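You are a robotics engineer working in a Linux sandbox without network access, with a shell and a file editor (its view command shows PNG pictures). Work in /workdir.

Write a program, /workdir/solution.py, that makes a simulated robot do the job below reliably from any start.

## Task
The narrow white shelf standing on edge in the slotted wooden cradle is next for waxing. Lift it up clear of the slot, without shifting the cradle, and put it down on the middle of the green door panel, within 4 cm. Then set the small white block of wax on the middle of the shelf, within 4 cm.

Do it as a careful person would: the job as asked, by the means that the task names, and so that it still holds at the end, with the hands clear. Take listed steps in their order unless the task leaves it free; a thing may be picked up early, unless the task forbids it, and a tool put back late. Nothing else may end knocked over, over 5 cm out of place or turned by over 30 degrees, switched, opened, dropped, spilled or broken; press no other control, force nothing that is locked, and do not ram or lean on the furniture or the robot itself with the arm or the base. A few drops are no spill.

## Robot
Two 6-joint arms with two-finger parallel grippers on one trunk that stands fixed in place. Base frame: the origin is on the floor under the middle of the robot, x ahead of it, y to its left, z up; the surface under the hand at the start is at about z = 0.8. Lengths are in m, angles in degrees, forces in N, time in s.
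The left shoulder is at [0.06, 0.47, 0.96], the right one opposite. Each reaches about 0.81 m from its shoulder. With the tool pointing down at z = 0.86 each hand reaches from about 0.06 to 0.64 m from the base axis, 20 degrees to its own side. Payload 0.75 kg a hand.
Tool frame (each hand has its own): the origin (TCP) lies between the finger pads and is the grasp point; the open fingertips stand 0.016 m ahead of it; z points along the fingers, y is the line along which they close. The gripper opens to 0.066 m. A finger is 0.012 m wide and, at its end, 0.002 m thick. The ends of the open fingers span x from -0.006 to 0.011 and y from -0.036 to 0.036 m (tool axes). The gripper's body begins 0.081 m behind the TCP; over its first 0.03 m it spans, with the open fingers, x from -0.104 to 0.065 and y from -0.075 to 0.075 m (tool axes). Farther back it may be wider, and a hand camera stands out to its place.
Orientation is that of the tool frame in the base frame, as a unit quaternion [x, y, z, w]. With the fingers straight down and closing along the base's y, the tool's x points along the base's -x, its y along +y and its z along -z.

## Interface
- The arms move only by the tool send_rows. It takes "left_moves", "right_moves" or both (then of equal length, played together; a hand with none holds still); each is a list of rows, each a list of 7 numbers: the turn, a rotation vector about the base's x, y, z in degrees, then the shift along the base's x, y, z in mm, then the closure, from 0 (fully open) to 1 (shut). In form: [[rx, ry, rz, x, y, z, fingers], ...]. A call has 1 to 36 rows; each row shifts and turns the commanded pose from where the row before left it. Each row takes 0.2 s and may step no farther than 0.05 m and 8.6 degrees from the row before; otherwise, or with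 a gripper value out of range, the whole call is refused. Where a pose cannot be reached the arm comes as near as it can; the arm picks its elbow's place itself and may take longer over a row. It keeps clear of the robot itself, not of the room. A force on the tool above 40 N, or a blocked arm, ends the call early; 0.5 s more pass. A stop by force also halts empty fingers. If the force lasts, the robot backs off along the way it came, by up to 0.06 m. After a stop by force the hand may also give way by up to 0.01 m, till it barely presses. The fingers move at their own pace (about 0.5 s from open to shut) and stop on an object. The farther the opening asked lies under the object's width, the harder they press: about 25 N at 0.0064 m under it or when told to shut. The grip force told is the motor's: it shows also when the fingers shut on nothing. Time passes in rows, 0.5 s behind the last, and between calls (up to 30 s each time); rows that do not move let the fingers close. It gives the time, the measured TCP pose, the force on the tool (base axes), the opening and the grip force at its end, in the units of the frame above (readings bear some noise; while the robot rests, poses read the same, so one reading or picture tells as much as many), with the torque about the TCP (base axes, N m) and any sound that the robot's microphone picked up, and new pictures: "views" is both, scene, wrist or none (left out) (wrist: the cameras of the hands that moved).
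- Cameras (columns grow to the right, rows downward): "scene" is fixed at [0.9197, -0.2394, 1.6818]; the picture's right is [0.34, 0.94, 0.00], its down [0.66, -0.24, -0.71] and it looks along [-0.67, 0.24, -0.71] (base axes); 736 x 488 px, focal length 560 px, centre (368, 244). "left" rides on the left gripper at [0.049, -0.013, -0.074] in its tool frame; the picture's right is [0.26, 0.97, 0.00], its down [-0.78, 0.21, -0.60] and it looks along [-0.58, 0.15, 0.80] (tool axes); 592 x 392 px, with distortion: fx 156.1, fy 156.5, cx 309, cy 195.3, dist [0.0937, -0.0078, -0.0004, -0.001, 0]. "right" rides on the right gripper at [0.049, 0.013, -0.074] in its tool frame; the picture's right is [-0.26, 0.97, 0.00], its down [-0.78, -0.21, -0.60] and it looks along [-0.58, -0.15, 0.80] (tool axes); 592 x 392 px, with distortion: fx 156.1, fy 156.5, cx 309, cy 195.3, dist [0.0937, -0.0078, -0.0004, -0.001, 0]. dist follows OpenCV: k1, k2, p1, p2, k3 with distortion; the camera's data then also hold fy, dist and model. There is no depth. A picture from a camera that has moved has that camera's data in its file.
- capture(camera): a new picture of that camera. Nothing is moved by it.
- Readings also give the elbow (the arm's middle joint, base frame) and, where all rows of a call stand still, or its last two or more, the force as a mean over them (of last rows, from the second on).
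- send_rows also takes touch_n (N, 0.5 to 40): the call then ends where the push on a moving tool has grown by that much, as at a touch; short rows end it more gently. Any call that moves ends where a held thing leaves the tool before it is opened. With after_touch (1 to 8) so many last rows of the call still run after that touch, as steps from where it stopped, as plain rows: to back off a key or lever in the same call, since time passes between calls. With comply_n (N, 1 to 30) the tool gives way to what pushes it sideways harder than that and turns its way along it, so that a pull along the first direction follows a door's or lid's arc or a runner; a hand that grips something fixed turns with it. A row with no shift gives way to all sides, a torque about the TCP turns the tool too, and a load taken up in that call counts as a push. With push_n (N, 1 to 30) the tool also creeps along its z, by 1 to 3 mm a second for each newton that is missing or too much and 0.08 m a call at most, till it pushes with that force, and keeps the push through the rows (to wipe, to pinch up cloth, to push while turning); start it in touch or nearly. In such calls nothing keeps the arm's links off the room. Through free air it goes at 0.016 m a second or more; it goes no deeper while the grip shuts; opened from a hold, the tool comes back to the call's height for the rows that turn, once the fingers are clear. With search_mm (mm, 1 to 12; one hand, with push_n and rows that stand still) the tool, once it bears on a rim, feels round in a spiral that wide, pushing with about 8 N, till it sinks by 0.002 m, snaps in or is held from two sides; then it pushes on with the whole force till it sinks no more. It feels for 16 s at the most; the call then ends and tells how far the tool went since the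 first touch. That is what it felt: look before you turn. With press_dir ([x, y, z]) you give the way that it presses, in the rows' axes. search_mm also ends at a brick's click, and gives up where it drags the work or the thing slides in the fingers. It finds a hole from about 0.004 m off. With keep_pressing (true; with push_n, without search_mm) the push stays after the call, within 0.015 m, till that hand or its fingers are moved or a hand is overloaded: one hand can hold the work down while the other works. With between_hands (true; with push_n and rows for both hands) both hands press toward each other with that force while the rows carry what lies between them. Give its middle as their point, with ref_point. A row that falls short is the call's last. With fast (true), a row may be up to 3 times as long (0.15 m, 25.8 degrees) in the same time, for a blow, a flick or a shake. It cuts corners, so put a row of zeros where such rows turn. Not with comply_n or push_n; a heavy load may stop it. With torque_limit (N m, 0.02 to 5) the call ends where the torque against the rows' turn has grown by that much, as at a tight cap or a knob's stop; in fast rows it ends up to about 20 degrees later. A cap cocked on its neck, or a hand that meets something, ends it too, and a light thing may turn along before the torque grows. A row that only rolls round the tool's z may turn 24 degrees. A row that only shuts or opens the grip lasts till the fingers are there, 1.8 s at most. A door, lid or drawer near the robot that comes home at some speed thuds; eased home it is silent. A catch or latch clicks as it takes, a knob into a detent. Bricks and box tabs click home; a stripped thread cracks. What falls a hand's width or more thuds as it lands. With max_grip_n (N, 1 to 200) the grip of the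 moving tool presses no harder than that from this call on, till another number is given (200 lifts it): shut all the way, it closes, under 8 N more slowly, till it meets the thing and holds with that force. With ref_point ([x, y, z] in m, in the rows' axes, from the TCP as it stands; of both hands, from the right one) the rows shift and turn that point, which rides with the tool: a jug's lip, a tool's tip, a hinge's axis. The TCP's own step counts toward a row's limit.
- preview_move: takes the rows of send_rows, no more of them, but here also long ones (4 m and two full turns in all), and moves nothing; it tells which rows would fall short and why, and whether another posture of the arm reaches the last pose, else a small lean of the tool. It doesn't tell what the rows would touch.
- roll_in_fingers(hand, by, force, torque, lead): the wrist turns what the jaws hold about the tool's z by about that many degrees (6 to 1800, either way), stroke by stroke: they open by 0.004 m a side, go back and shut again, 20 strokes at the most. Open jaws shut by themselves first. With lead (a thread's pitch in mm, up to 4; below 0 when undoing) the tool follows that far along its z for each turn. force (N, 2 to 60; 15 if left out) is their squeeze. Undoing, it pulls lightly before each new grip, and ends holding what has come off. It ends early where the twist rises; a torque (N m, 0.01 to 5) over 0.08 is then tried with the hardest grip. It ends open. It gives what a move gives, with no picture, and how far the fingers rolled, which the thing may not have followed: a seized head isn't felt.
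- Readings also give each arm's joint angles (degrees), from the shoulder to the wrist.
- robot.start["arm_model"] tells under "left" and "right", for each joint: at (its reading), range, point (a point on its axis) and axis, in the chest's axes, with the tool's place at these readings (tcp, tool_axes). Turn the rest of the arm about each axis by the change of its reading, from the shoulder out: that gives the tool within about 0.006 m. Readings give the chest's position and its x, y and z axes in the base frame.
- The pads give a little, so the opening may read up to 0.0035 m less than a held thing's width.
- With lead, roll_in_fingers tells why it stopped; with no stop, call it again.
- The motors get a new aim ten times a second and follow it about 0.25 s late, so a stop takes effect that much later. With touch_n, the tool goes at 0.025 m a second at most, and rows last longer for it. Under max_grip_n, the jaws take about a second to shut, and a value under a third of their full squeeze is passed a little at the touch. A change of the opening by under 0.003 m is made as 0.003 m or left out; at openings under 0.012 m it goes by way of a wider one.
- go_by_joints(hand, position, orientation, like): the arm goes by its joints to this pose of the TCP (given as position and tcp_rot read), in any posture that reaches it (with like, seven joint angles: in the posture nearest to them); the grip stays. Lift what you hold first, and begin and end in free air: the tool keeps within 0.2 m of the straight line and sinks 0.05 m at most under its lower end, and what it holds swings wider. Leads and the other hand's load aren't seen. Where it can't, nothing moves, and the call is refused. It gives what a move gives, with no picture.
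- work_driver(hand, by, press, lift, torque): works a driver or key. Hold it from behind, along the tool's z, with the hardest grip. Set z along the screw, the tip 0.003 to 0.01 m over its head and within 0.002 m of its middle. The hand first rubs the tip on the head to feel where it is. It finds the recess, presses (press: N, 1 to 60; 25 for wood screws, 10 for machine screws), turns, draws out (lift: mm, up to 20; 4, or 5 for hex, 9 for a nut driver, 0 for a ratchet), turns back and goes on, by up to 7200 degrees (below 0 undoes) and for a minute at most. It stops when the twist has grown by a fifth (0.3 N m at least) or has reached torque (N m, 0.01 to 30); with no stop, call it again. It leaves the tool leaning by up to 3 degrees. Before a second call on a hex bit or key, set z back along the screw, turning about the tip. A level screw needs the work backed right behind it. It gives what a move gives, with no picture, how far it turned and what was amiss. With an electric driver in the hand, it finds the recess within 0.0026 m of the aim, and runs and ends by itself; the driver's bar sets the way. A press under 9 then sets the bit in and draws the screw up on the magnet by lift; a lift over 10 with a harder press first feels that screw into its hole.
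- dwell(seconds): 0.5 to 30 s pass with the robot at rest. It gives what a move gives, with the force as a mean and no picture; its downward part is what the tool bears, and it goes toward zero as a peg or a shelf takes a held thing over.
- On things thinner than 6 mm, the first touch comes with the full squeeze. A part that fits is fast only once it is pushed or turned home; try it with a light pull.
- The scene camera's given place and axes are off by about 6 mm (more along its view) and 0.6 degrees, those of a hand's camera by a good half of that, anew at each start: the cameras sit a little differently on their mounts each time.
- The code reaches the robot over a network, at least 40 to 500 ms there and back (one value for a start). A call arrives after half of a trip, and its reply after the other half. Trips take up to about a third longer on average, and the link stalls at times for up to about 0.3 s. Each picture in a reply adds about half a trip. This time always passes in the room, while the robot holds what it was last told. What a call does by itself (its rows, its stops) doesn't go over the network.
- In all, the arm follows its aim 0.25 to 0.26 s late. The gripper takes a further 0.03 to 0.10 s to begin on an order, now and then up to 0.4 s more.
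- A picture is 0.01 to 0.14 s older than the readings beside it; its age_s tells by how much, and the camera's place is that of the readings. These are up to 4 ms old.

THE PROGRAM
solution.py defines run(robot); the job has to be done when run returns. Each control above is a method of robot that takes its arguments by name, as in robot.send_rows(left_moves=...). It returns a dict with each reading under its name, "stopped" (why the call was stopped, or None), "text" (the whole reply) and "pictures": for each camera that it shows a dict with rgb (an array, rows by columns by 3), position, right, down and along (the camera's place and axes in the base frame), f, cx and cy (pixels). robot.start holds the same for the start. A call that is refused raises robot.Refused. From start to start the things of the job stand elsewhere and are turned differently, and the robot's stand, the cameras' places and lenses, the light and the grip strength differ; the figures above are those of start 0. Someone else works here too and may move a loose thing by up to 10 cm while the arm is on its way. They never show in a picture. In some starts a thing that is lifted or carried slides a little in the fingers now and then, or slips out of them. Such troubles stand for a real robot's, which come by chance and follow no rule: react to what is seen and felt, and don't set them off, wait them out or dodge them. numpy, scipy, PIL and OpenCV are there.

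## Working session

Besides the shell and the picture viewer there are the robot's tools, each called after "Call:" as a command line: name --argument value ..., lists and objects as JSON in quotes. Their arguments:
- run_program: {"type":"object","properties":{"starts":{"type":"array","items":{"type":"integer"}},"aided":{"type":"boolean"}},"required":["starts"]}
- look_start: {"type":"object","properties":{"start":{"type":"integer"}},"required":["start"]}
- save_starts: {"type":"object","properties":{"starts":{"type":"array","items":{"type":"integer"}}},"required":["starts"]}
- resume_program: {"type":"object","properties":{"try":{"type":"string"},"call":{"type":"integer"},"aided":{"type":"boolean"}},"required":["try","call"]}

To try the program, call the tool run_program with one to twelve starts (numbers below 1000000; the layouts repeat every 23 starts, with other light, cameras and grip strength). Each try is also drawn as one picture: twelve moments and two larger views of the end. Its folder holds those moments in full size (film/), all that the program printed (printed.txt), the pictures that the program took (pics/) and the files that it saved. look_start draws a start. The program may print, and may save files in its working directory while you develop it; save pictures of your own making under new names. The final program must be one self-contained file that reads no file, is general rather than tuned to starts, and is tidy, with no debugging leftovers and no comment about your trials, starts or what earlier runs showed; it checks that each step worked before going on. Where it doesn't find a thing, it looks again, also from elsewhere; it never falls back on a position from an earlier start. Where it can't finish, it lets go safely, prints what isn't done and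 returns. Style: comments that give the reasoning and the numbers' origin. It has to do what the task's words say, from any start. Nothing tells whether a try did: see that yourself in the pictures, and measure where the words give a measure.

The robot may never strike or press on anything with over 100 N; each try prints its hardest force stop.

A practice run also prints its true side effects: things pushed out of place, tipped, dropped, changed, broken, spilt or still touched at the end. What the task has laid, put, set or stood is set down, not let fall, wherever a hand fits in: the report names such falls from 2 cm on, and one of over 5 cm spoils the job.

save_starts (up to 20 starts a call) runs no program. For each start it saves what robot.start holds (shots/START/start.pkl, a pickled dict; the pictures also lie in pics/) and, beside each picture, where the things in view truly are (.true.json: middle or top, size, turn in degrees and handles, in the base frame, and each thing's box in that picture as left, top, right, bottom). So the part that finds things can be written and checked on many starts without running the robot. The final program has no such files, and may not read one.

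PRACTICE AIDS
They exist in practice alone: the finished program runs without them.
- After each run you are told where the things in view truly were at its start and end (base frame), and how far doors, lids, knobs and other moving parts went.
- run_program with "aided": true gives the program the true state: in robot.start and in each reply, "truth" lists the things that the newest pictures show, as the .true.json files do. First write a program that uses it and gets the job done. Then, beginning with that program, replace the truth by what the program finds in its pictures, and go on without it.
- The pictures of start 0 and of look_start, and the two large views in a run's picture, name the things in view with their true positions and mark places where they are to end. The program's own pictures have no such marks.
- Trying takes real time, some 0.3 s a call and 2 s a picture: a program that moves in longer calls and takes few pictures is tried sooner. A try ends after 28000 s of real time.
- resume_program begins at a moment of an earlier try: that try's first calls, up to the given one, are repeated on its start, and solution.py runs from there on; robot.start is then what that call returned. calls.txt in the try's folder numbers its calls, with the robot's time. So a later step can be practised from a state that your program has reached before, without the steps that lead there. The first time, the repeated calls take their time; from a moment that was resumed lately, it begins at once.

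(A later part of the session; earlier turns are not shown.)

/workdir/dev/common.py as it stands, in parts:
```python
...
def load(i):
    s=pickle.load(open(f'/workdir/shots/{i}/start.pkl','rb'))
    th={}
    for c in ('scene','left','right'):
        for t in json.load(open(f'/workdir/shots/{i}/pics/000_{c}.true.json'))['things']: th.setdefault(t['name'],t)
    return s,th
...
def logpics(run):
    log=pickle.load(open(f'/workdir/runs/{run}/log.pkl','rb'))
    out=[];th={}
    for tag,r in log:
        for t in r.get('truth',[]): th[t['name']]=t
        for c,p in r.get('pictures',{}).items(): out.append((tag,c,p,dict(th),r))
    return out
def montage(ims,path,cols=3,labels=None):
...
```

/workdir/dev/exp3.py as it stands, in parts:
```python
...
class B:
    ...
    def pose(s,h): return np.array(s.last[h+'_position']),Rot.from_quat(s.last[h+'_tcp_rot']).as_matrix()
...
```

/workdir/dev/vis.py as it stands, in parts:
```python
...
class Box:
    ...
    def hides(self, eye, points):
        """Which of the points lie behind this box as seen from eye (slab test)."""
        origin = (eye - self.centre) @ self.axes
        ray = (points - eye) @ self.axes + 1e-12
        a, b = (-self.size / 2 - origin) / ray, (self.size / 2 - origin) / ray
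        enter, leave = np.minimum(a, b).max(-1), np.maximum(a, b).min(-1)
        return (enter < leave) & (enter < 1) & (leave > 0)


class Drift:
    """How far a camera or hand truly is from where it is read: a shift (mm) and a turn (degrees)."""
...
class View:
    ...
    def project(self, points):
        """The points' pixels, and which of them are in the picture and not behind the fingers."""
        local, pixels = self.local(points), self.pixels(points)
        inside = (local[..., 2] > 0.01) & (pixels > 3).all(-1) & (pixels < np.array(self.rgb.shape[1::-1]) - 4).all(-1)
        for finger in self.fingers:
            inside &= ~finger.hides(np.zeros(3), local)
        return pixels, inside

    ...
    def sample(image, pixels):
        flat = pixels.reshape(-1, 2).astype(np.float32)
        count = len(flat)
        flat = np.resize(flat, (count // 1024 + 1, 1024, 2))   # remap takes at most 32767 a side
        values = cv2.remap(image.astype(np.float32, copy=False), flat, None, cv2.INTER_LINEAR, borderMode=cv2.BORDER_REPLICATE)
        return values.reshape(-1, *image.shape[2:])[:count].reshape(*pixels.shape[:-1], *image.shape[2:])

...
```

View /tmp/a.png

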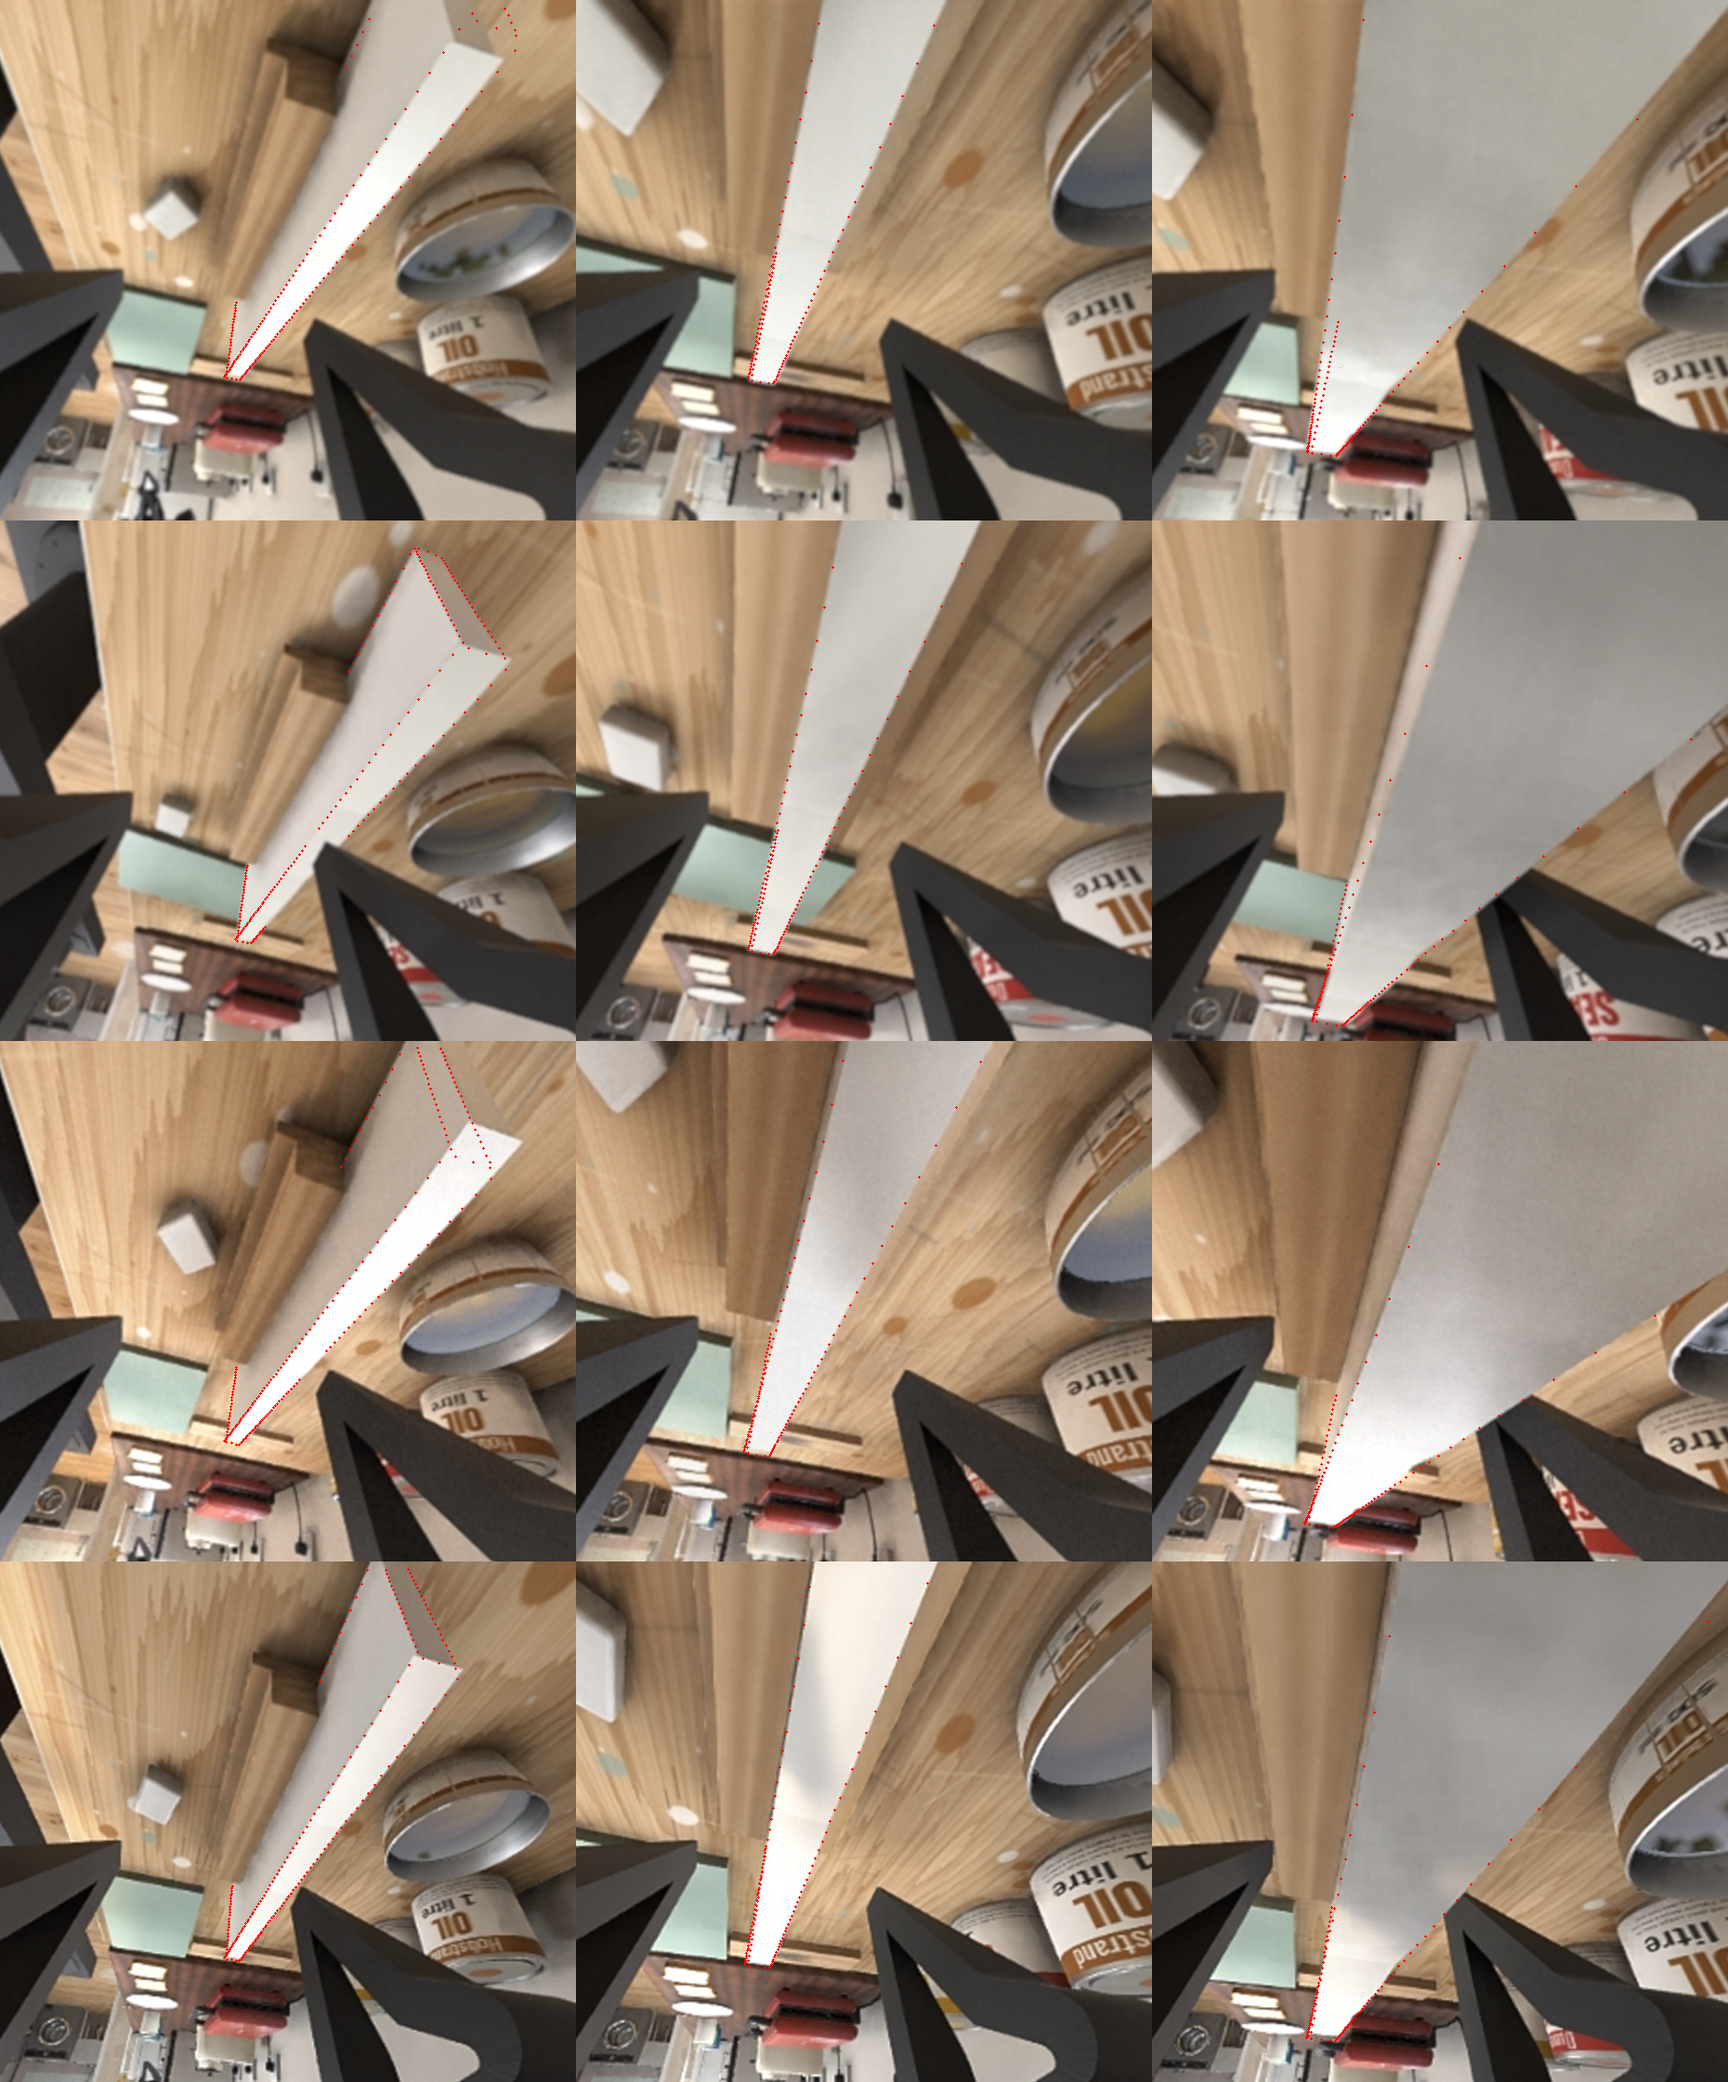

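```bash
cd /workdir/dev; cat > t7.py <<'E'
from t1 import *
rows=[]
for st in (0,2,3,6,12,13,18,19):
    L=logpics(f'005_start{st}')
    d=Drift(4,3.5); views=[]
    for t,c,p,th,r in L:
        if c!='left' or t.rstrip('+') not in('look1','look2','pre','down'): continue
        T=tbox(th['narrow shelf']); v=wview(p,r,c,d); views.append(v)
        if t=='look1': b=T
        (b,),sup=fit(views,[b],[[30,3,0,0,0,10]],(10,7,5,3,2.5),[cradle(b)])
    print(st,(b.centre-T.centre)*1000,d.value)
    for v in views[:3]:
        s,y=np.mgrid[-.19:.19:.0005,-.02:.02:.0005]
        P=b.centre+np.stack([s,y,0*s+.062],-1)@b.axes.T
        px,ins=v.project(P)
        im=v.sample(v.rgb,px)*ins[...,None]
        im=im.transpose(1,0,2).astype(np.uint8).copy()
        for yy in(24,56): im[yy,::6]=(255,0,0)
        im[::3,60]=im[::3,700]=(255,0,0)
        rows.append(im)
montage(rows,'/tmp/a.png',3)
E
python3 t7.py
```

```text
0 [-4.2 -4.9  0.0] [-0.0  1.1  3.9 -0.6 -0.4  1.6]
2 [-4.1 -6.1  0.0] [ 0.0  0.9  8.8 -4.3 -0.4  0.1]
3 [ 4.0 -0.1  0.0] [-0.0  0.8 -3.8  3.1 -0.7 -4.5]
6 [ 2.0  1.8  0.0] [-0.0  0.2 -1.9  1.1  0.8 -1.2]
12 [-12.6  -3.6   0.0] [-0.0  2.5  8.6 -2.3  1.3 -2.6]
13 [ 0.5 -5.4  0.0] [ 0.0  2.1 -2.2  2.0 -2.0 -0.0]
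18 [ 1.2 -2.3  0.0] [ 0.0  0.1 -4.7 -0.5  0.0  0.5]
19 [-1.9 -3.0  0.0] [ 0.0  0.7  3.3  0.4 -2.5 -0.4]
```

View /tmp/a.png

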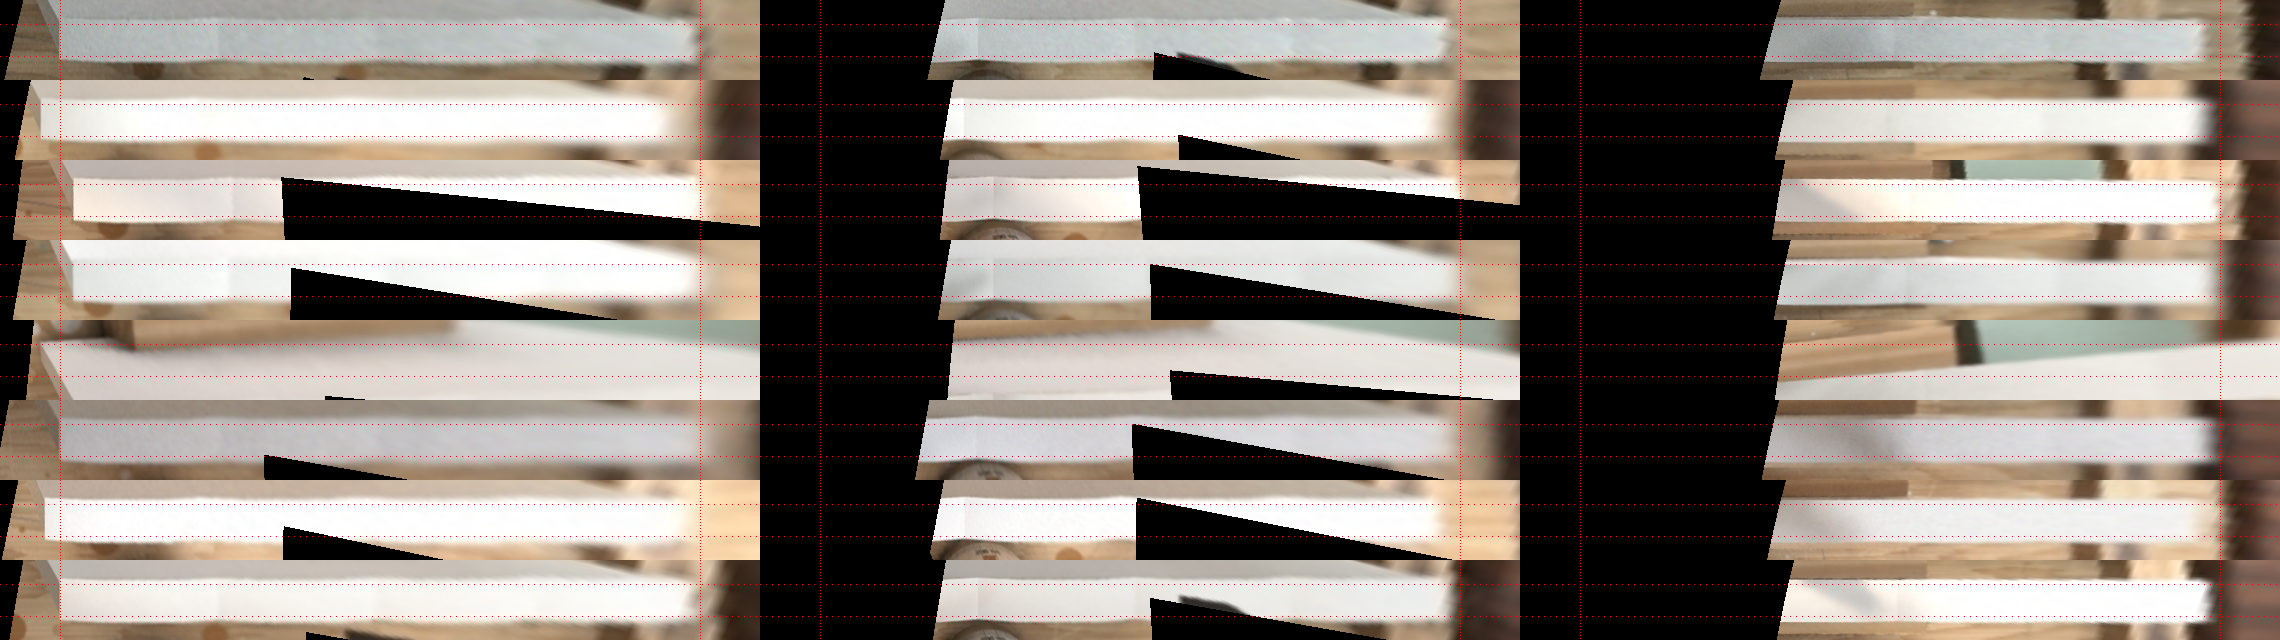

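```bash
cd /workdir/dev; cat > t8.py <<'E'
from t1 import *
for st in (2,18,6):
    L=logpics(f'005_start{st}')
    for t,c,p,th,r in L:
        if c=='right' and t in('lift','carry','low','open','sink'):
            P,R=tool(r,'left'); s=th['narrow shelf']
            print(st,t,r['t'],(np.array(s['centre'])-P)@R*1000,s['yaw'],s.get('tilt'),r['left_width'])
print(s); print(r.keys()); print(r['text'][:1500])
E
python3 t8.py; cat ../runs/005_start3/calls.txt | head -50
```

```text
1 0.2 s capture
2 0.5 s capture
3 0.9 s capture
4 3.8 s send_rows
5 7.8 s send_rows
6 8.3 s capture
7 10.0 s send_rows
8 11.4 s send_rows
9 13.2 s send_rows
10 14.2 s send_rows
11 15.6 s send_rows
12 18.3 s send_rows
13 18.6 s capture
14 18.9 s capture
15 19.3 s capture
16 24.4 s send_rows
17 24.6 s capture
18 25.0 s capture
19 25.3 s capture
20 27.2 s send_rows
21 28.2 s send_rows
22 28.5 s capture
23 28.8 s capture
24 29.2 s capture
25 30.8 s send_rows
26 31.9 s send_rows
27 33.1 s send_rows
28 34.3 s send_rows
29 34.5 s capture
30 34.9 s capture
31 35.3 s capture
32 37.1 s send_rows
33 37.4 s capture
34 37.8 s capture
35 38.1 s capture
36 40.4 s send_rows
37 42.2 s send_rows
38 45.1 s send_rows
39 45.4 s capture
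40 45.7 s capture
41 46.1 s capture
42 49.6 s send_rows
43 51.1 s send_rows
44 53.1 s send_rows
45 54.1 s send_rows
46 55.6 s send_rows
47 57.1 s send_rows
48 60.1 s send_rows
49 60.3 s capture
50 60.7 s captureTraceback (most recent call last):
  File "/workdir/dev/t8.py", line 6, in <module>
    P,R=tool(r,'left'); s=th['narrow shelf']
        ~~~~^^^^^^^^^^
  File "/workdir/dev/t1.py", line 8, in tool
    def tool(r,c): return np.array(r[c+'_position']),Rotation.from_quat(r[c+'_tcp_rot']).as_matrix()
                                   ~^^^^^^^^^^^^^^^
KeyError: 'left_position'
```

```bash
cd /workdir/dev; cat > t8.py <<'E'
from t1 import *
log=pickle.load(open('/workdir/runs/005_start2/log.pkl','rb'))
for t,r in log[:7]: print(t,list(r.keys()),list(r.get('pictures',{})))
print(log[2][1]['text'][:600]); print(log[4][1]['text'][:300])
for st in (2,18,6):
    log=pickle.load(open(f'/workdir/runs/005_start{st}/log.pkl','rb'))
    for t,r in log:
        if 'left_position' in r: P,R=tool(r,'left')
        if t in('lift','carry','low','open','sink') and 'right' in r.get('pictures',{}):
            s=[x for x in r['truth'] if x['name']=='narrow shelf'][0]
            print(st,t,(np.array(s['centre'])-P)@R*1000,s['yaw'],s.get('tilt'))
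print(s)
E
python3 t8.py
```

```text
start ['stopped', 'text', 't', 'left_position', 'left_tcp_rot', 'left_contact_force', 'left_wrist_torque', 'left_width', 'left_grip_force', 'left_joint angles', 'left_elbow', 'right_position', 'right_tcp_rot', 'right_contact_force', 'right_wrist_torque', 'right_width', 'right_grip_force', 'right_joint angles', 'right_elbow', 'chest position', 'chest axes', 'truth', 'pictures', 'arm_model'] ['scene', 'right', 'left']
start ['stopped', 'text', 't', 'left_position', 'left_tcp_rot', 'left_contact_force', 'left_wrist_torque', 'left_width', 'left_grip_force', 'left_joint angles', 'left_elbow', 'right_position', 'right_tcp_rot', 'right_contact_force', 'right_wrist_torque', 'right_width', 'right_grip_force', 'right_joint angles', 'right_elbow', 'chest position', 'chest axes', 'truth', 'pictures', 'arm_model'] ['scene', 'right', 'left']
s ['stopped', 'text', 'taken', 'truth', 'pictures'] ['scene']
s ['stopped', 'text', 'taken', 'truth', 'pictures'] ['left']
s ['stopped', 'text', 'taken', 'truth', 'pictures'] ['right']
park ['stopped', 'text', 't', 'left_position', 'left_tcp_rot', 'left_contact_force', 'left_wrist_torque', 'left_width', 'left_grip_force', 'left_joint angles', 'left_elbow', 'right_position', 'right_tcp_rot', 'right_contact_force', 'right_wrist_torque', 'right_width', 'right_grip_force', 'right_joint angles', 'right_elbow', "right joints allow a turn about the tool's z of", 'chest position', 'chest axes', 'truth', 'pictures'] []
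look1 ['stopped', 'text', 't', 'left_position', 'left_tcp_rot', 'left_contact_force', 'left_wrist_torque', 'left_width', 'left_grip_force', 'left_joint angles', 'left_elbow', 'right_position', 'right_tcp_rot', 'right_contact_force', 'right_wrist_torque', 'right_width', 'right_grip_force', 'right_joint angles', 'right_elbow', "left joints allow a turn about the tool's z of", 'chest position', 'chest axes', 'truth', 'pictures'] ['scene', 'left']
taken
taken
2 lift [ 16.1   2.6  37.5] -91.0 2
2 carry [ 31.0   0.6  54.6] -106.0 50
2 low [32.8 -0.2 54.3] -103.0 49
2 open [35.8 -8.8 56.9] -105.0 65
2 sink [ 34.4  15.3  66.6] -107.0 90
18 lift [ 14.1   1.1  31.6] -90.0 2
18 carry [ 14.4   0.8  34.7] -92.0 52
18 low [16.5 -2.0 35.4] -90.0 50
18 open [23.1 -2.7 57.2] -90.0 74
18 sink [ 30.7   0.5  68.2] -90.0 90
6 lift [ 18.4   0.3  36.1] -91.0 3
6 carry [ 14.4   3.2  35.2] -87.0 54
6 low [ 15.4   0.6  35.2] -87.0 51
6 open [19.6 -3.6 52.1] -86.0 70
6 sink [ 29.3   0.6  62.8] -85.0 90
{'name': 'narrow shelf', 'centre': [0.343, -0.122, 0.824], 'size': [0.32, 0.016, 0.12], 'yaw': -85.0, 'tilt': 90, 'foot_top_z': [0.816, 0.832]}
```

```bash
cd /workdir/dev; cat > t8.py <<'E'
from t1 import *
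for i in range(23):
    s,th=load(i)
    am=s['arm_model']['left']
    sz=lambda n: tuple(th[n]['size'])
    c=lambda n: '(%.3f %.3f %.3f) %4d'%(*th[n]['centre'],th[n]['yaw'])
    tb=[t for n,t in th.items() if 'table' in n or 'bench' in n]
    print(i,s['chest position'][2],'S',c('narrow shelf'),'D',c('small door'),'W',c('wax block'),len({sz('narrow shelf'),sz('small door'),sz('wax block')}&{(.32,.016,.12),(.296,.176,.016),(.05,.04,.025)}),np.round(s['left_position'],2).tolist(),np.round(s['right_position'],2).tolist())
print(list(th)); print(str(am)[:700])
E
python3 t8.py
```

```text
0 0.96 S (0.480 0.311 0.878)  -90 D (0.345 -0.039 0.808)  -90 W (0.278 0.306 0.812)   39 3 [0.38, 0.44, 1.14] [0.4, -0.47, 1.04]
1 0.96 S (0.530 0.180 0.878)  -90 D (0.395 -0.170 0.808)  -90 W (0.366 0.064 0.812)  -94 3 [0.3, 0.19, 1.1] [0.29, -0.05, 1.06]
2 0.96 S (0.480 0.143 0.878)  -90 D (0.345 -0.207 0.808)  -90 W (0.366 0.104 0.812)   52 3 [0.3, 0.75, 1.05] [0.28, -0.08, 1.06]
3 0.9601 S (0.480 0.217 0.878)  -90 D (0.347 -0.052 0.808)  175 W (0.323 0.227 0.812) -121 3 [0.28, 0.22, 1.14] [0.29, -0.01, 1.06]
4 0.9599 S (0.478 0.220 0.878)  -90 D (0.343 -0.130 0.808)  -90 W (0.343 0.192 0.812)   33 3 [0.38, 0.37, 1.1] [0.29, -0.01, 1.05]
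5 0.9599 S (0.480 0.132 0.878)  -90 D (0.345 -0.218 0.808)  -90 W (0.334 0.085 0.812)  -15 3 [0.32, 0.16, 1.06] [0.28, -0.08, 1.06]
6 0.96 S (0.480 0.251 0.878)  -90 D (0.316 -0.121 0.808)   95 W (0.426 0.094 0.812)  122 3 [0.3, 0.19, 1.14] [0.28, -0.06, 1.08]
7 0.9601 S (0.480 0.235 0.878)  -90 D (0.345 -0.115 0.808)  -90 W (0.366 0.104 0.812)   92 3 [0.42, 0.39, 1.1] [0.29, -0.03, 1.06]
8 0.9601 S (0.530 0.243 0.878)  -90 D (0.395 -0.107 0.808)  -90 W (0.364 0.103 0.812)  177 3 [0.29, 0.21, 1.15] [0.28, -0.06, 1.06]
9 0.96 S (0.480 0.230 0.878)  -90 D (0.352 -0.030 0.808)   -1 W (0.359 0.215 0.812)   19 3 [0.27, 0.22, 1.14] [0.29, 0.0, 1.06]
10 0.96 S (0.480 0.261 0.878)  -90 D (0.345 -0.089 0.808)  -90 W (0.370 0.143 0.812) -160 3 [0.28, 0.21, 1.13] [0.29, -0.03, 1.05]
11 0.96 S (0.480 0.231 0.878)  -90 D (0.345 -0.119 0.808)  -90 W (0.349 0.249 0.812)   27 3 [0.37, 0.34, 1.06] [0.29, 0.0, 1.05]
12 0.9599 S (0.489 0.220 0.878)  -90 D (0.424 -0.037 0.808)  175 W (0.360 0.117 0.812)  -97 3 [0.32, 0.27, 1.12] [0.29, -0.03, 1.05]
13 0.9602 S (0.430 0.120 0.878)  -90 D (0.295 -0.230 0.808)  -90 W (0.337 -0.026 0.812)  166 3 [0.32, 0.14, 1.06] [0.32, -0.16, 1.06]
14 0.9599 S (0.440 0.120 0.878)  -90 D (0.305 -0.230 0.808)  -90 W (0.295 0.050 0.812) -111 3 [0.36, 0.21, 1.06] [0.28, -0.08, 1.06]
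15 0.96 S (0.480 0.187 0.878)  -90 D (0.345 -0.163 0.808)  -90 W (0.322 0.141 0.812)  171 3 [0.37, 0.27, 1.06] [0.28, -0.07, 1.08]
16 0.96 S (0.530 0.278 0.878)  -90 D (0.395 -0.072 0.808)  -90 W (0.387 0.324 0.812)   28 3 [0.3, 0.34, 1.18] [0.29, -0.01, 1.06]
17 0.9599 S (0.480 0.199 0.878)  -90 D (0.345 -0.151 0.808)  -90 W (0.283 0.108 0.812)  -84 3 [0.35, 0.23, 1.06] [0.28, -0.06, 1.08]
18 0.9599 S (0.480 0.180 0.878)  -90 D (0.345 -0.170 0.808)  -90 W (0.372 0.184 0.812)  -49 3 [0.36, 0.22, 1.06] [0.29, -0.05, 1.08]
19 0.96 S (0.480 0.130 0.878)  -90 D (0.345 -0.220 0.808)  -90 W (0.353 0.094 0.812)   71 3 [0.36, 0.22, 1.06] [0.27, -0.1, 1.06]
20 0.9601 S (0.480 0.155 0.878)  -90 D (0.326 -0.129 0.808)   88 W (0.350 0.162 0.812)  149 3 [0.29, 0.21, 1.14] [0.29, -0.05, 1.06]
21 0.96 S (0.480 0.272 0.878)  -90 D (0.297 -0.012 0.808)   92 W (0.262 0.186 0.812) -162 3 [0.35, 0.34, 1.14] [0.4, -0.47, 1.04]
22 0.9598 S (0.480 0.151 0.878)  -90 D (0.324 -0.161 0.808)   91 W (0.255 0.087 0.812)   46 3 [0.3, 0.19, 1.1] [0.27, -0.09, 1.06]
['narrow shelf', 'small door', 'wax block', 'edging cradle', 'pencilled batten', 'pot of worktop oil']
{'at': [49.45, 2.21, 0.0, 79.2, -0.02, 99.27, 49.36], 'range': [[-175.0, 175.0], [-104.0, 70.0], [0.0, 0.0], [2.0, 178.0], [-175.0, 175.0], [-105.0, 126.0], [-175.0, 175.0]], 'point': [[0.06, 0.47, -0.048], [0.06, 0.47, 0.0], [0.06, 0.47, 0.0], [0.1062, 0.416, 0.2975], [0.2348, 0.2658, 0.3274], [0.2991, 0.1906, 0.3423], [0.2983, 0.1916, 0.2376]], 'axis': [[0.0, 0.0, -1.0], [0.7598, 0.6502, 0.0], [0.0, 0.0, 0.0], [0.7598, 0.6502, 0.0], [-0.6429, 0.7513, -0.1495], [0.7598, 0.6502, 0.0003], [0.0074, -0.0091, 0.9999]], 'slides': [False, False, False, False, False, False, False], 'tcp': [0.2977, 0.1925, 0.1426], 'tool_axes': [[-1.0, 0.0005, 0.0066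], [0.0006, 1.0, 0.0091], [-0.0066, 0.0091, -0.999
```

```bash
mkdir -p /workdir/dev && cd /workdir/dev && cat > main.py <<'E'
"""Lifts the shelf out of its cradle, lays it on the green door panel and sets the wax block on it.

The hands truly lie some degrees from where they are read, and the force readings are mostly
friction. So every step is steered by sight: box models of the things are fitted to the edges in
the pictures, together with the error of each camera's pose.
Lengths are in m and angles in degrees; only the spreads of the fits are in mm.
"""
import itertools

import cv2
import numpy as np
from scipy.optimize import least_squares
from scipy.spatial.transform import Rotation

UP = np.array([0.0, 0.0, 1.0])
TABLE_Z = 0.8


# ---------------------------------------------------------------- geometry

def turn(vector):
    return Rotation.from_rotvec(vector, degrees=True).as_matrix()


def rotvec(matrix):
    return Rotation.from_matrix(matrix).as_rotvec(degrees=True)


def heading(angle):
    return turn(angle * UP)[:, 0]


def bearing(vector):
    return np.degrees(np.arctan2(vector[1], vector[0]))


def wrap(angle, period=360):
    return (angle + period / 2) % period - period / 2


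def apart(a, b):
    """Distance seen from above."""
    return np.linalg.norm((a - b)[:2])


def ramp(x, zero, one):
    return np.clip((x - zero) / (one - zero), 0.0, 1.0)


class Box:
    """A thing as a box; size is along the columns of axes. band is the width of a strip on its +y side."""

    def __init__(self, centre, axes, size, colour=None, band=None):
        self.centre = np.array(centre, float)
        self.axes = axes
        self.size = np.array(size, float)
        self.colour = colour
        self.band = band

    def at(self, centre, axes=None):
        return Box(centre, self.axes if axes is None else axes, self.size, self.colour, self.band)

    def moved(self, step):
        """Shifted by step[:3] (mm) and turned about its middle by step[3:]."""
        return self.at(self.centre + step[:3] / 1000, turn(step[3:]) @ self.axes)

    @property
    def yaw(self):
        return bearing(self.axes[:, 0])

    @property
    def extent(self):
        """Half its size along the base's axes."""
        return np.abs(self.axes) @ self.size / 2

    @property
    def top(self):
        return self.centre[2] + self.extent[2]

    def distance(self, points):
        """How far the points are from the box; below 0 inside it."""
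        beyond = np.abs((points - self.centre) @ self.axes) - self.size / 2
        return np.linalg.norm(np.maximum(beyond, 0), axis=-1) + np.minimum(beyond.max(-1), 0)

    def hides(self, eye, points):
        """Which of the points lie behind this box as seen from eye (slab test)."""
        origin = (eye - self.centre) @ self.axes
        ray = (points - eye) @ self.axes + 1e-12
        a, b = (-self.size / 2 - origin) / ray, (self.size / 2 - origin) / ray
        enter, leave = np.minimum(a, b).max(-1), np.maximum(a, b).min(-1)
        return (enter < leave) & (enter < 1) & (leave > 0)

    def edge_points(self, spacing):
        """Points along the 12 edges in the box's axes, each with its piece of edge, the normals of the
        two faces that meet there, the way out of the box, and whether it is on the band."""
        rows, unit = [], np.eye(3)
        for k, a, b in itertools.product(range(3), (-1, 1), (-1, 1)):
            first, second = a * unit[(k + 1) % 3], b * unit[(k + 2) % 3]
            count = max(1, round(self.size[k] / spacing))
            for s in (np.arange(count) + 0.5) / count - 0.5:
                point = (s * unit[k] + (first + second) / 2) * self.size
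                rows.append((point, unit[k] * self.size[k] / count, first, second))
        points, along, first, second = np.swapaxes(np.array(rows), 0, 1)
        outward = first + second
        banded = (outward[:, 1] > 0) & (self.band is not None)
        if self.band is not None:
            points[banded] = points[banded] * [1, 1, self.band / self.size[2]] + [0, 0.002, 0]
            outward[banded, 1] = 0
        return points, along, first, second, outward, banded


# The things' sizes. The shelf's upper edge carries a strip that is 2 mm high and wider than the
# board; it is what a hand sees from above. The cradle's slot holds the shelf 18 mm over the table.
LEVEL = np.eye(3)
BOARD = Box([0, 0, TABLE_Z + 0.008], LEVEL, [0.32, 0.12, 0.016], "white")
STANDING = Box([0, 0, TABLE_Z + 0.078], turn([90, 0, 0]), BOARD.size, "white", band=0.0215)
DOOR = Box([0, 0, TABLE_Z + 0.008], LEVEL, [0.296, 0.176, 0.016], "green")
WAX = Box([0, 0, TABLE_Z + 0.0125], LEVEL, [0.05, 0.04, 0.025], "white")
# The plate that the arms stand on ends 0.18 m ahead and is 3 cm higher than the table.
PLATE = Box([-0.02, 0, TABLE_Z - 0.02], LEVEL, [0.4, 1.4, 0.1])
# The part of the table that is searched: corners (x, y).
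BENCH = np.array([0.2, -0.4]), np.array([0.66, 0.55])


def cradle_of(shelf):
    """The cradle under a standing shelf: its cheeks and its wider foot."""
    axes, middle = turn(shelf.yaw * UP), shelf.centre[:2]
    return [Box([*middle, TABLE_Z + 0.03], axes, [0.2, 0.08, 0.06]),
            Box([*middle, TABLE_Z + 0.009], axes, [0.2, 0.12, 0.018])]


# ---------------------------------------------------------------- sight

class Drift:
    """How far a camera or hand truly is from where it is read: a shift (mm) and a turn."""

    def __init__(self, mm, degrees):
        self.spread = np.repeat([float(mm), float(degrees)], 3)
        self.set(np.zeros(6))

    def set(self, value):
        self.value, self.shift, self.twist = value, value[:3] / 1000, turn(value[3:])


class View:
    """A picture with its camera. For a hand's camera, tool is the hand's pose as read."""

    def __init__(self, picture, drift, tool=None):
        self.drift = drift
        self.told_eye = np.array(picture["position"], float)
        self.told_axes = np.column_stack([picture[key] for key in ("right", "down", "along")])
        self.focal = np.array([picture["f"], picture.get("fy", picture["f"])])
        self.middle = np.array([picture["cx"], picture["cy"]]) - 0.5
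        self.dist = picture.get("dist", np.zeros(5))
        self.pivot, self.fingers = self.told_eye, []
        if tool is not None:
            # A hand errs mostly by a turn about its TCP. Its open fingers are two blocks in the
            # camera's axes, from 3 mm inside their pads outward and from just past their tips back.
            self.pivot, axes = tool
            self.fingers = [Box((self.pivot + axes @ [-0.044, side, -0.042] - self.told_eye) @ self.told_axes,
                                self.told_axes.T @ axes, [0.112, 0.12, 0.12]) for side in (-0.09, 0.09)]

        # Colours are taken as logarithms and relative to the table's wood, which cancels the
        # camera's exposure and cast. White is about 0.4 cooler than wood, the door also greener.
        self.rgb = picture["rgb"].astype(np.float32)
        self.sharp = cv2.GaussianBlur(self.rgb, (0, 0), 0.6)
        red, green, blue = np.moveaxis(np.log(cv2.GaussianBlur(self.rgb, (0, 0), 0.9) + 8), 2, 0)
        tint = np.dstack([(red + green + blue) / 3, red - blue, green - (red + blue) / 2])
        self.light, warm, green = np.moveaxis(tint - self.wood(tint), 2, 0)
        greenish = ramp(green - 0.09 * warm, 0.02, 0.06)
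        self.maps = {"white": ramp(warm, -0.05, -0.35) * (1 - greenish) * ramp(self.light, -0.7, -0.3),
                     "green": ramp(warm, -0.15, -0.4) * greenish * ramp(self.light, -1.3, -0.9)}

    def wood(self, tint):
        """The tint of the table: of what lies in its plane, the warmest part that isn't dark."""
        x, y = np.mgrid[0.22:0.7:0.01, -0.4:0.6:0.01]
        pixels, inside = self.project(np.stack([x, y, np.full_like(x, TABLE_Z)], -1))
        tint = sample(tint, pixels)[inside] if inside.any() else tint.reshape(-1, 3)
        tint = tint[tint[:, 0] > np.percentile(tint[:, 0], 90) - 0.7]
        return np.median(tint[tint[:, 1] > np.percentile(tint[:, 1], 80) - 0.15], 0)

    @property
    def eye(self):
        return self.pivot + self.drift.shift + self.drift.twist @ (self.told_eye - self.pivot)

    def local(self, points):
        return (points - self.eye) @ (self.drift.twist @ self.told_axes)

    def pixels(self, points):
        local = self.local(points)
        flat = local[..., :2] / np.maximum(local[..., 2:], 1e-3)
        r2 = np.minimum((flat ** 2).sum(-1, keepdims=True), 6.0)   # the lens model folds back beyond this
        k1, k2, p1, p2, _ = self.dist
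        x, y = flat[..., :1], flat[..., 1:]
        bent = flat * (1 + k1 * r2 + k2 * r2 ** 2) + 2 * (p1 * y + p2 * x) * flat + r2 * np.array([p2, p1])
        return bent * self.focal + self.middle

    def project(self, points):
        """The points' pixels, and which of them are in the picture and not behind the fingers."""
        local, pixels = self.local(points), self.pixels(points)
        limit = np.array(self.light.shape[::-1]) - 4
        inside = (local[..., 2] > 0.01) & (pixels > 3).all(-1) & (pixels < limit).all(-1)
        for finger in self.fingers:
            inside &= ~finger.hides(np.zeros(3), local)
        return pixels, inside

    def outline(self, centres, axes, shape, hidden_by):
        """For edge points (shape) of boxes at these poses: their pixels, outward normals, lengths in
        pixels (0 where unseen), and whether they are on the rim, where the colour has to change."""
        points, along, first, second, outward = [x @ np.swapaxes(axes, -1, -2) for x in shape[:5]]
        points = points + centres[..., None, :]
        sight = self.eye - points
        faces = (first * sight).sum(-1) > 0, (second * sight).sum(-1) > 0
        pixels, seen = self.project(points)
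        seen &= faces[0] | faces[1]
        for other in hidden_by:
            seen &= ~other.hides(self.eye, points)
        tangent = (self.pixels(points + 0.1 * along) - pixels) * 10
        length = np.linalg.norm(tangent, axis=-1) + 1e-9
        normal = np.stack([tangent[..., 1], -tangent[..., 0]], -1) / length[..., None]
        outward = self.pixels(points + 1e-3 * outward) - pixels
        normal *= np.where((normal * outward).sum(-1) < 0, -1, 1)[..., None]
        return pixels, normal, length * seen, (faces[0] != faces[1]) | shape[5]

    def step(self, colour, inner, outer):
        """How clearly an edge with this colour inside runs between the pixels, up to 1.
        "shade" is for white on white, where only the brightness changes."""
        if colour == "shade":
            change = np.abs(sample(self.light, inner) - sample(self.light, outer))
            return ramp(change, 0.02, 0.2) * ramp(np.minimum(sample(self.light, inner), sample(self.light, outer)), -1.2, -0.8)
        return sample(self.maps[colour], inner) - sample(self.maps[colour], outer)


def sample(image, pixels):
    flat = pixels.reshape(-1, 2).astype(np.float32)
    count = len(flat)
    flat = np.resize(flat, (count // 1024 + 1, 1024, 2))   # remap takes at most 32767 a side
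    values = cv2.remap(np.ascontiguousarray(image, np.float32), flat, None, cv2.INTER_LINEAR,
                       borderMode=cv2.BORDER_REPLICATE)
    return values.reshape(-1, *image.shape[2:])[:count].reshape(*pixels.shape[:-1], *image.shape[2:])


def rim_scores(view, box, centres, axes, gap, hidden_by):
    """For each pose: how many pixels of the box's rim show an edge (felt gap pixels to either
    side), and how many are in view."""
    shape = box.edge_points(max(box.size.max() / 16, 0.012))
    scores = []
    for i in range(0, len(centres), 2000):
        pixels, normal, length, rim = view.outline(centres[i:i + 2000], axes[i:i + 2000], shape, hidden_by)
        step = sum(view.step(box.colour, pixels - g * normal, pixels + g * normal) for g in (gap / 2, gap)) / 2
        scores.append([(length * rim * step).sum(1), (length * rim).sum(1)])
    return np.concatenate(scores, axis=1)


def likeness(views, box, hidden_by=()):
    """The share of the box's rim that the views show; a rim that is mostly out of sight counts low."""
    shown, seen = sum(rim_scores(v, box, box.centre[None], box.axes[None], 4, hidden_by)[:, 0] for v in views)
    return shown / (seen + 30)


def search(view, box, window, step, yaws, hidden_by=(), keep=1, allowed=None):
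    """Tries the box at a grid of places and turns about the vertical; gives the best distinct poses."""
    low, high = window
    x, y = np.mgrid[low[0]:high[0]:step, low[1]:high[1]:step]
    centres = np.column_stack([x.ravel(), y.ravel(), np.full(x.size, box.centre[2])])
    pixels, likely = view.project(centres + UP * box.extent[2])
    if box.colour in view.maps:
        likely &= sample(cv2.dilate(view.maps[box.colour], np.ones((5, 5))), pixels) > 0.4
    if allowed is not None:
        likely &= allowed(centres)
    centres = centres[likely]
    if not len(centres):
        return []
    gap = np.clip(step * view.focal[0] / np.median(np.linalg.norm(centres - view.eye, axis=1)), 3, 16)
    axes = np.tile(turn(np.outer(yaws, UP)) @ box.axes, (len(centres), 1, 1))
    centres = np.repeat(centres, len(yaws), 0)
    scores = rim_scores(view, box, centres, axes, gap, hidden_by)[0]
    found = []
    while len(found) < keep and scores.max() > 10:
        best = scores.argmax()
        found.append(box.at(centres[best], axes[best]))
        scores[np.linalg.norm(centres - centres[best], axis=1) < 0.03] = 0
    return found


def match_edges(view, box, reach, hidden_by):
    """Looks up to reach pixels to either side of the box's edges for the true ones. A wide reach
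    trusts only the change of colour at the rim; a narrow one takes the sharpest step at any edge."""
    shape = box.edge_points(0.005)
    pixels, normal, length, rim = view.outline(box.centre, box.axes, shape, hidden_by)
    use = (length > 0) & (rim | (reach <= 3))
    points, pixels, normal, length = shape[0][use], pixels[use], normal[use], length[use]
    if not use.any():
        return points, pixels, normal, length, length
    offsets = np.arange(-reach, reach + 0.1, 0.5)
    across = normal[:, None]
    line = pixels[:, None] + offsets[:, None] * across
    step = view.step(box.colour, line - 2 * across, line + 2 * across)
    if reach > 3:
        lit = sample(view.light, line + 3 * across) > -0.9   # an edge against the dark robot is the robot's
        strength, least = step * lit * (1 - 0.4 * (offsets / reach) ** 2), 0.15
    else:
        contrast = np.linalg.norm(sample(view.sharp, line - 0.7 * across) - sample(view.sharp, line + 0.7 * across), axis=-1)
        if box.colour in view.maps:
            coloured = sample(view.maps[box.colour], line - 2 * across) > 0.3
            contrast *= np.where((rim & ~shape[5])[use, None], ramp(step, 0.03, 0.15), coloured)
        strength, least = contrast, 8.0   # grey levels; the grain stays below
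    best = np.clip(strength.argmax(1), 1, len(offsets) - 2)
    before, peak, after = (strength[np.arange(len(best)), best + k] for k in (-1, 0, 1))
    good = (peak > least) & (peak >= np.maximum(before, after))
    offset = offsets[best] + 0.25 * (after - before) / np.maximum(2 * peak - before - after, 1e-6)
    # A match is as sure as its reach allows, and no surer than the things are true to a box: 1 mm.
    rough = 0.001 * view.focal[0] / view.local(box.centre + points @ box.axes.T)[:, 2]
    doubt = np.hypot(max(0.6, reach / 4), rough)
    weight = np.sqrt(np.minimum(length, 8) / 8)
    return points[good], (pixels + offset[:, None] * normal)[good], normal[good], weight[good], doubt[good]


WIDE, NARROW = (20, 14, 9, 6, 4, 2.5, 2.5), (8, 5, 3, 2.5)
ON_TABLE = [30, 30, 0, 0, 0, 15]   # spread of a thing that can only slide and turn


def fit(views, boxes, spreads, reaches, hidden_by=()):
    """Moves the boxes (by about their spreads) and the views' drifts till the edges agree."""
    drifts = list(dict.fromkeys(view.drift for view in views))
    spread = np.concatenate([drift.spread for drift in drifts] + list(spreads)).astype(float)
    state = np.concatenate([drift.value for drift in drifts] + [np.zeros(6)] * len(boxes))
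    free = spread > 0

    def apply(values):
        state[free] = values
        parts = state.reshape(-1, 6).copy()
        for drift, part in zip(drifts, parts):
            drift.set(part)
        return [box.moved(part) for box, part in zip(boxes, parts[len(drifts):])]

    def residuals(values):
        moved = apply(values)
        out = [values / spread[free]]
        for view, k, (points, pixels, normal, weight, doubt) in matches:
            miss = ((view.pixels(moved[k].centre + points @ moved[k].axes.T) - pixels) * normal).sum(1) / doubt
            out.append(1.5 * weight * np.sign(miss) * np.sqrt(np.log1p(miss ** 2)))   # Cauchy loss
        return np.concatenate(out)

    now = boxes
    for reach in reaches:
        matches = [(view, k, match_edges(view, box, reach, [*hidden_by, *now[:k], *now[k + 1:]]))
                   for view in views for k, box in enumerate(now)]
        now = apply(least_squares(residuals, state[free], x_scale=np.minimum(spread[free], 5), max_nfev=8).x)
    return now


def find(views, box, window, step, yaws, hidden_by=(), allowed=None):
    """Searches each view for the box and gives the place that all views together bear out best,
    with its likeness. The drifts stay as they are."""
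    best, best_likeness = None, 0.0
    kept = {view.drift: view.drift.value for view in views}
    for view in views:
        for guess in search(view, box, window, step, yaws, hidden_by, 3, allowed):
            found, = fit(views, [guess], [ON_TABLE], NARROW, hidden_by)
            score = likeness(views, found, hidden_by)
            if score > best_likeness:
                best, best_likeness = found, score
            for drift, value in kept.items():
                drift.set(value)
    return best, best_likeness


def around(point, radius):
    return point[:2] - radius, point[:2] + radius
E
cat > t1.py <<'E'
from common import *; from main import *; import time,sys
np.set_printoptions(suppress=True,precision=1,linewidth=200,floatmode='fixed',sign=' ')
def tbox(t):
    c=np.array(t['centre']); R=turn([0,0,t['yaw']])
    if t['name']=='narrow shelf': return STANDING.at(c,R@STANDING.axes) if t.get('tilt',0)<45 else BOARD.at(c,R)
    return (DOOR if t['name']=='small door' else WAX).at(c,R)
def tool(r,c): return np.array(r[c+'_position']),Rotation.from_quat(r[c+'_tcp_rot']).as_matrix()
def wview(p,r,c,d): return View(p,d,None if c=='scene' else tool(r,c))
def draw(v,boxes,k=1,hid=()):
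    im=cv2.resize(v.rgb.astype(np.uint8),None,fx=k,fy=k,interpolation=cv2.INTER_CUBIC)
    for b in boxes:
        px,n,l,rim=v.outline(b.centre,b.axes,b.edge_points(.005),hid)
        for p in px[l>0]: cv2.circle(im,tuple(((p+.5)*k-.5).round().astype(int).tolist()),1 if k>1 else 0,(255,0,0),-1)
    return im
E
python3 - <<'E'
s=open('/workdir/dev/common.py').read()
s=s.replace("out=[];th={}\n","out=[];th={};last=None\n").replace("        for c,p in r.get('pictures',{}).items(): out.append((tag,c,p,dict(th),r))","        if 'left_position' in r: last=r\n        for c,p in r.get('pictures',{}).items(): out.append((tag,c,p,dict(th),last))")
open('/workdir/dev/common.py','w').write(s)
E
cat > t2.py <<'E'
from t1 import *
for i in range(40):
    s,th=load(i); v=View(s['pictures']['scene'],Drift(6,.6)); o=f'{i:2}'
    for n,M,step,ya in(('narrow shelf',STANDING,.01,4),('small door',DOOR,.015,6),('wax block',WAX,.006,15)):
        t0=time.time()
        T=tbox(th[n]); S=tbox(th['narrow shelf']); hid=[*cradle_of(S),S] if n=='wax block' else []
        f,sc=find([v],M,BENCH,step,np.arange(0,180,ya),hid)
        f2,sc2=find([v],M,BENCH,step,np.arange(0,180,ya),hid,lambda c:np.linalg.norm(c-T.centre,axis=1)>(.05 if n=='wax block' else .17))
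        o+=f' | {(f.centre-T.centre)[:2]*1000} {wrap(f.yaw-T.yaw,180):5.1f} sc {sc:.2f} 2nd {sc2:.2f} {time.time()-t0:.1f}s'
        if n=='wax block' and f2: o+=str(f2.centre[:2]*100)
    print(o,flush=True)
E
python3 t2.py
```

```text
Traceback (most recent call last):
  File "/workdir/dev/t2.py", line 3, in <module>
    s,th=load(i); v=View(s['pictures']['scene'],Drift(6,.6)); o=f'{i:2}'
                    ~~~~^^^^^^^^^^^^^^^^^^^^^^^^^^^^^^^^^^^^
  File "/workdir/dev/main.py", line 169, in __init__
    self.light, warm, green = np.moveaxis(tint - self.wood(tint), 2, 0)
                                                 ~~~~~~~~~^^^^^^
  File "/workdir/dev/main.py", line 177, in wood
    pixels, inside = self.project(np.stack([x, y, np.full_like(x, TABLE_Z)], -1))
                     ~~~~~~~~~~~~^^^^^^^^^^^^^^^^^^^^^^^^^^^^^^^^^^^^^^^^^^^^^^^^
  File "/workdir/dev/main.py", line 201, in project
    limit = np.array(self.light.shape[::-1]) - 4
                     ^^^^^^^^^^
AttributeError: 'View' object has no attribute 'light'
```

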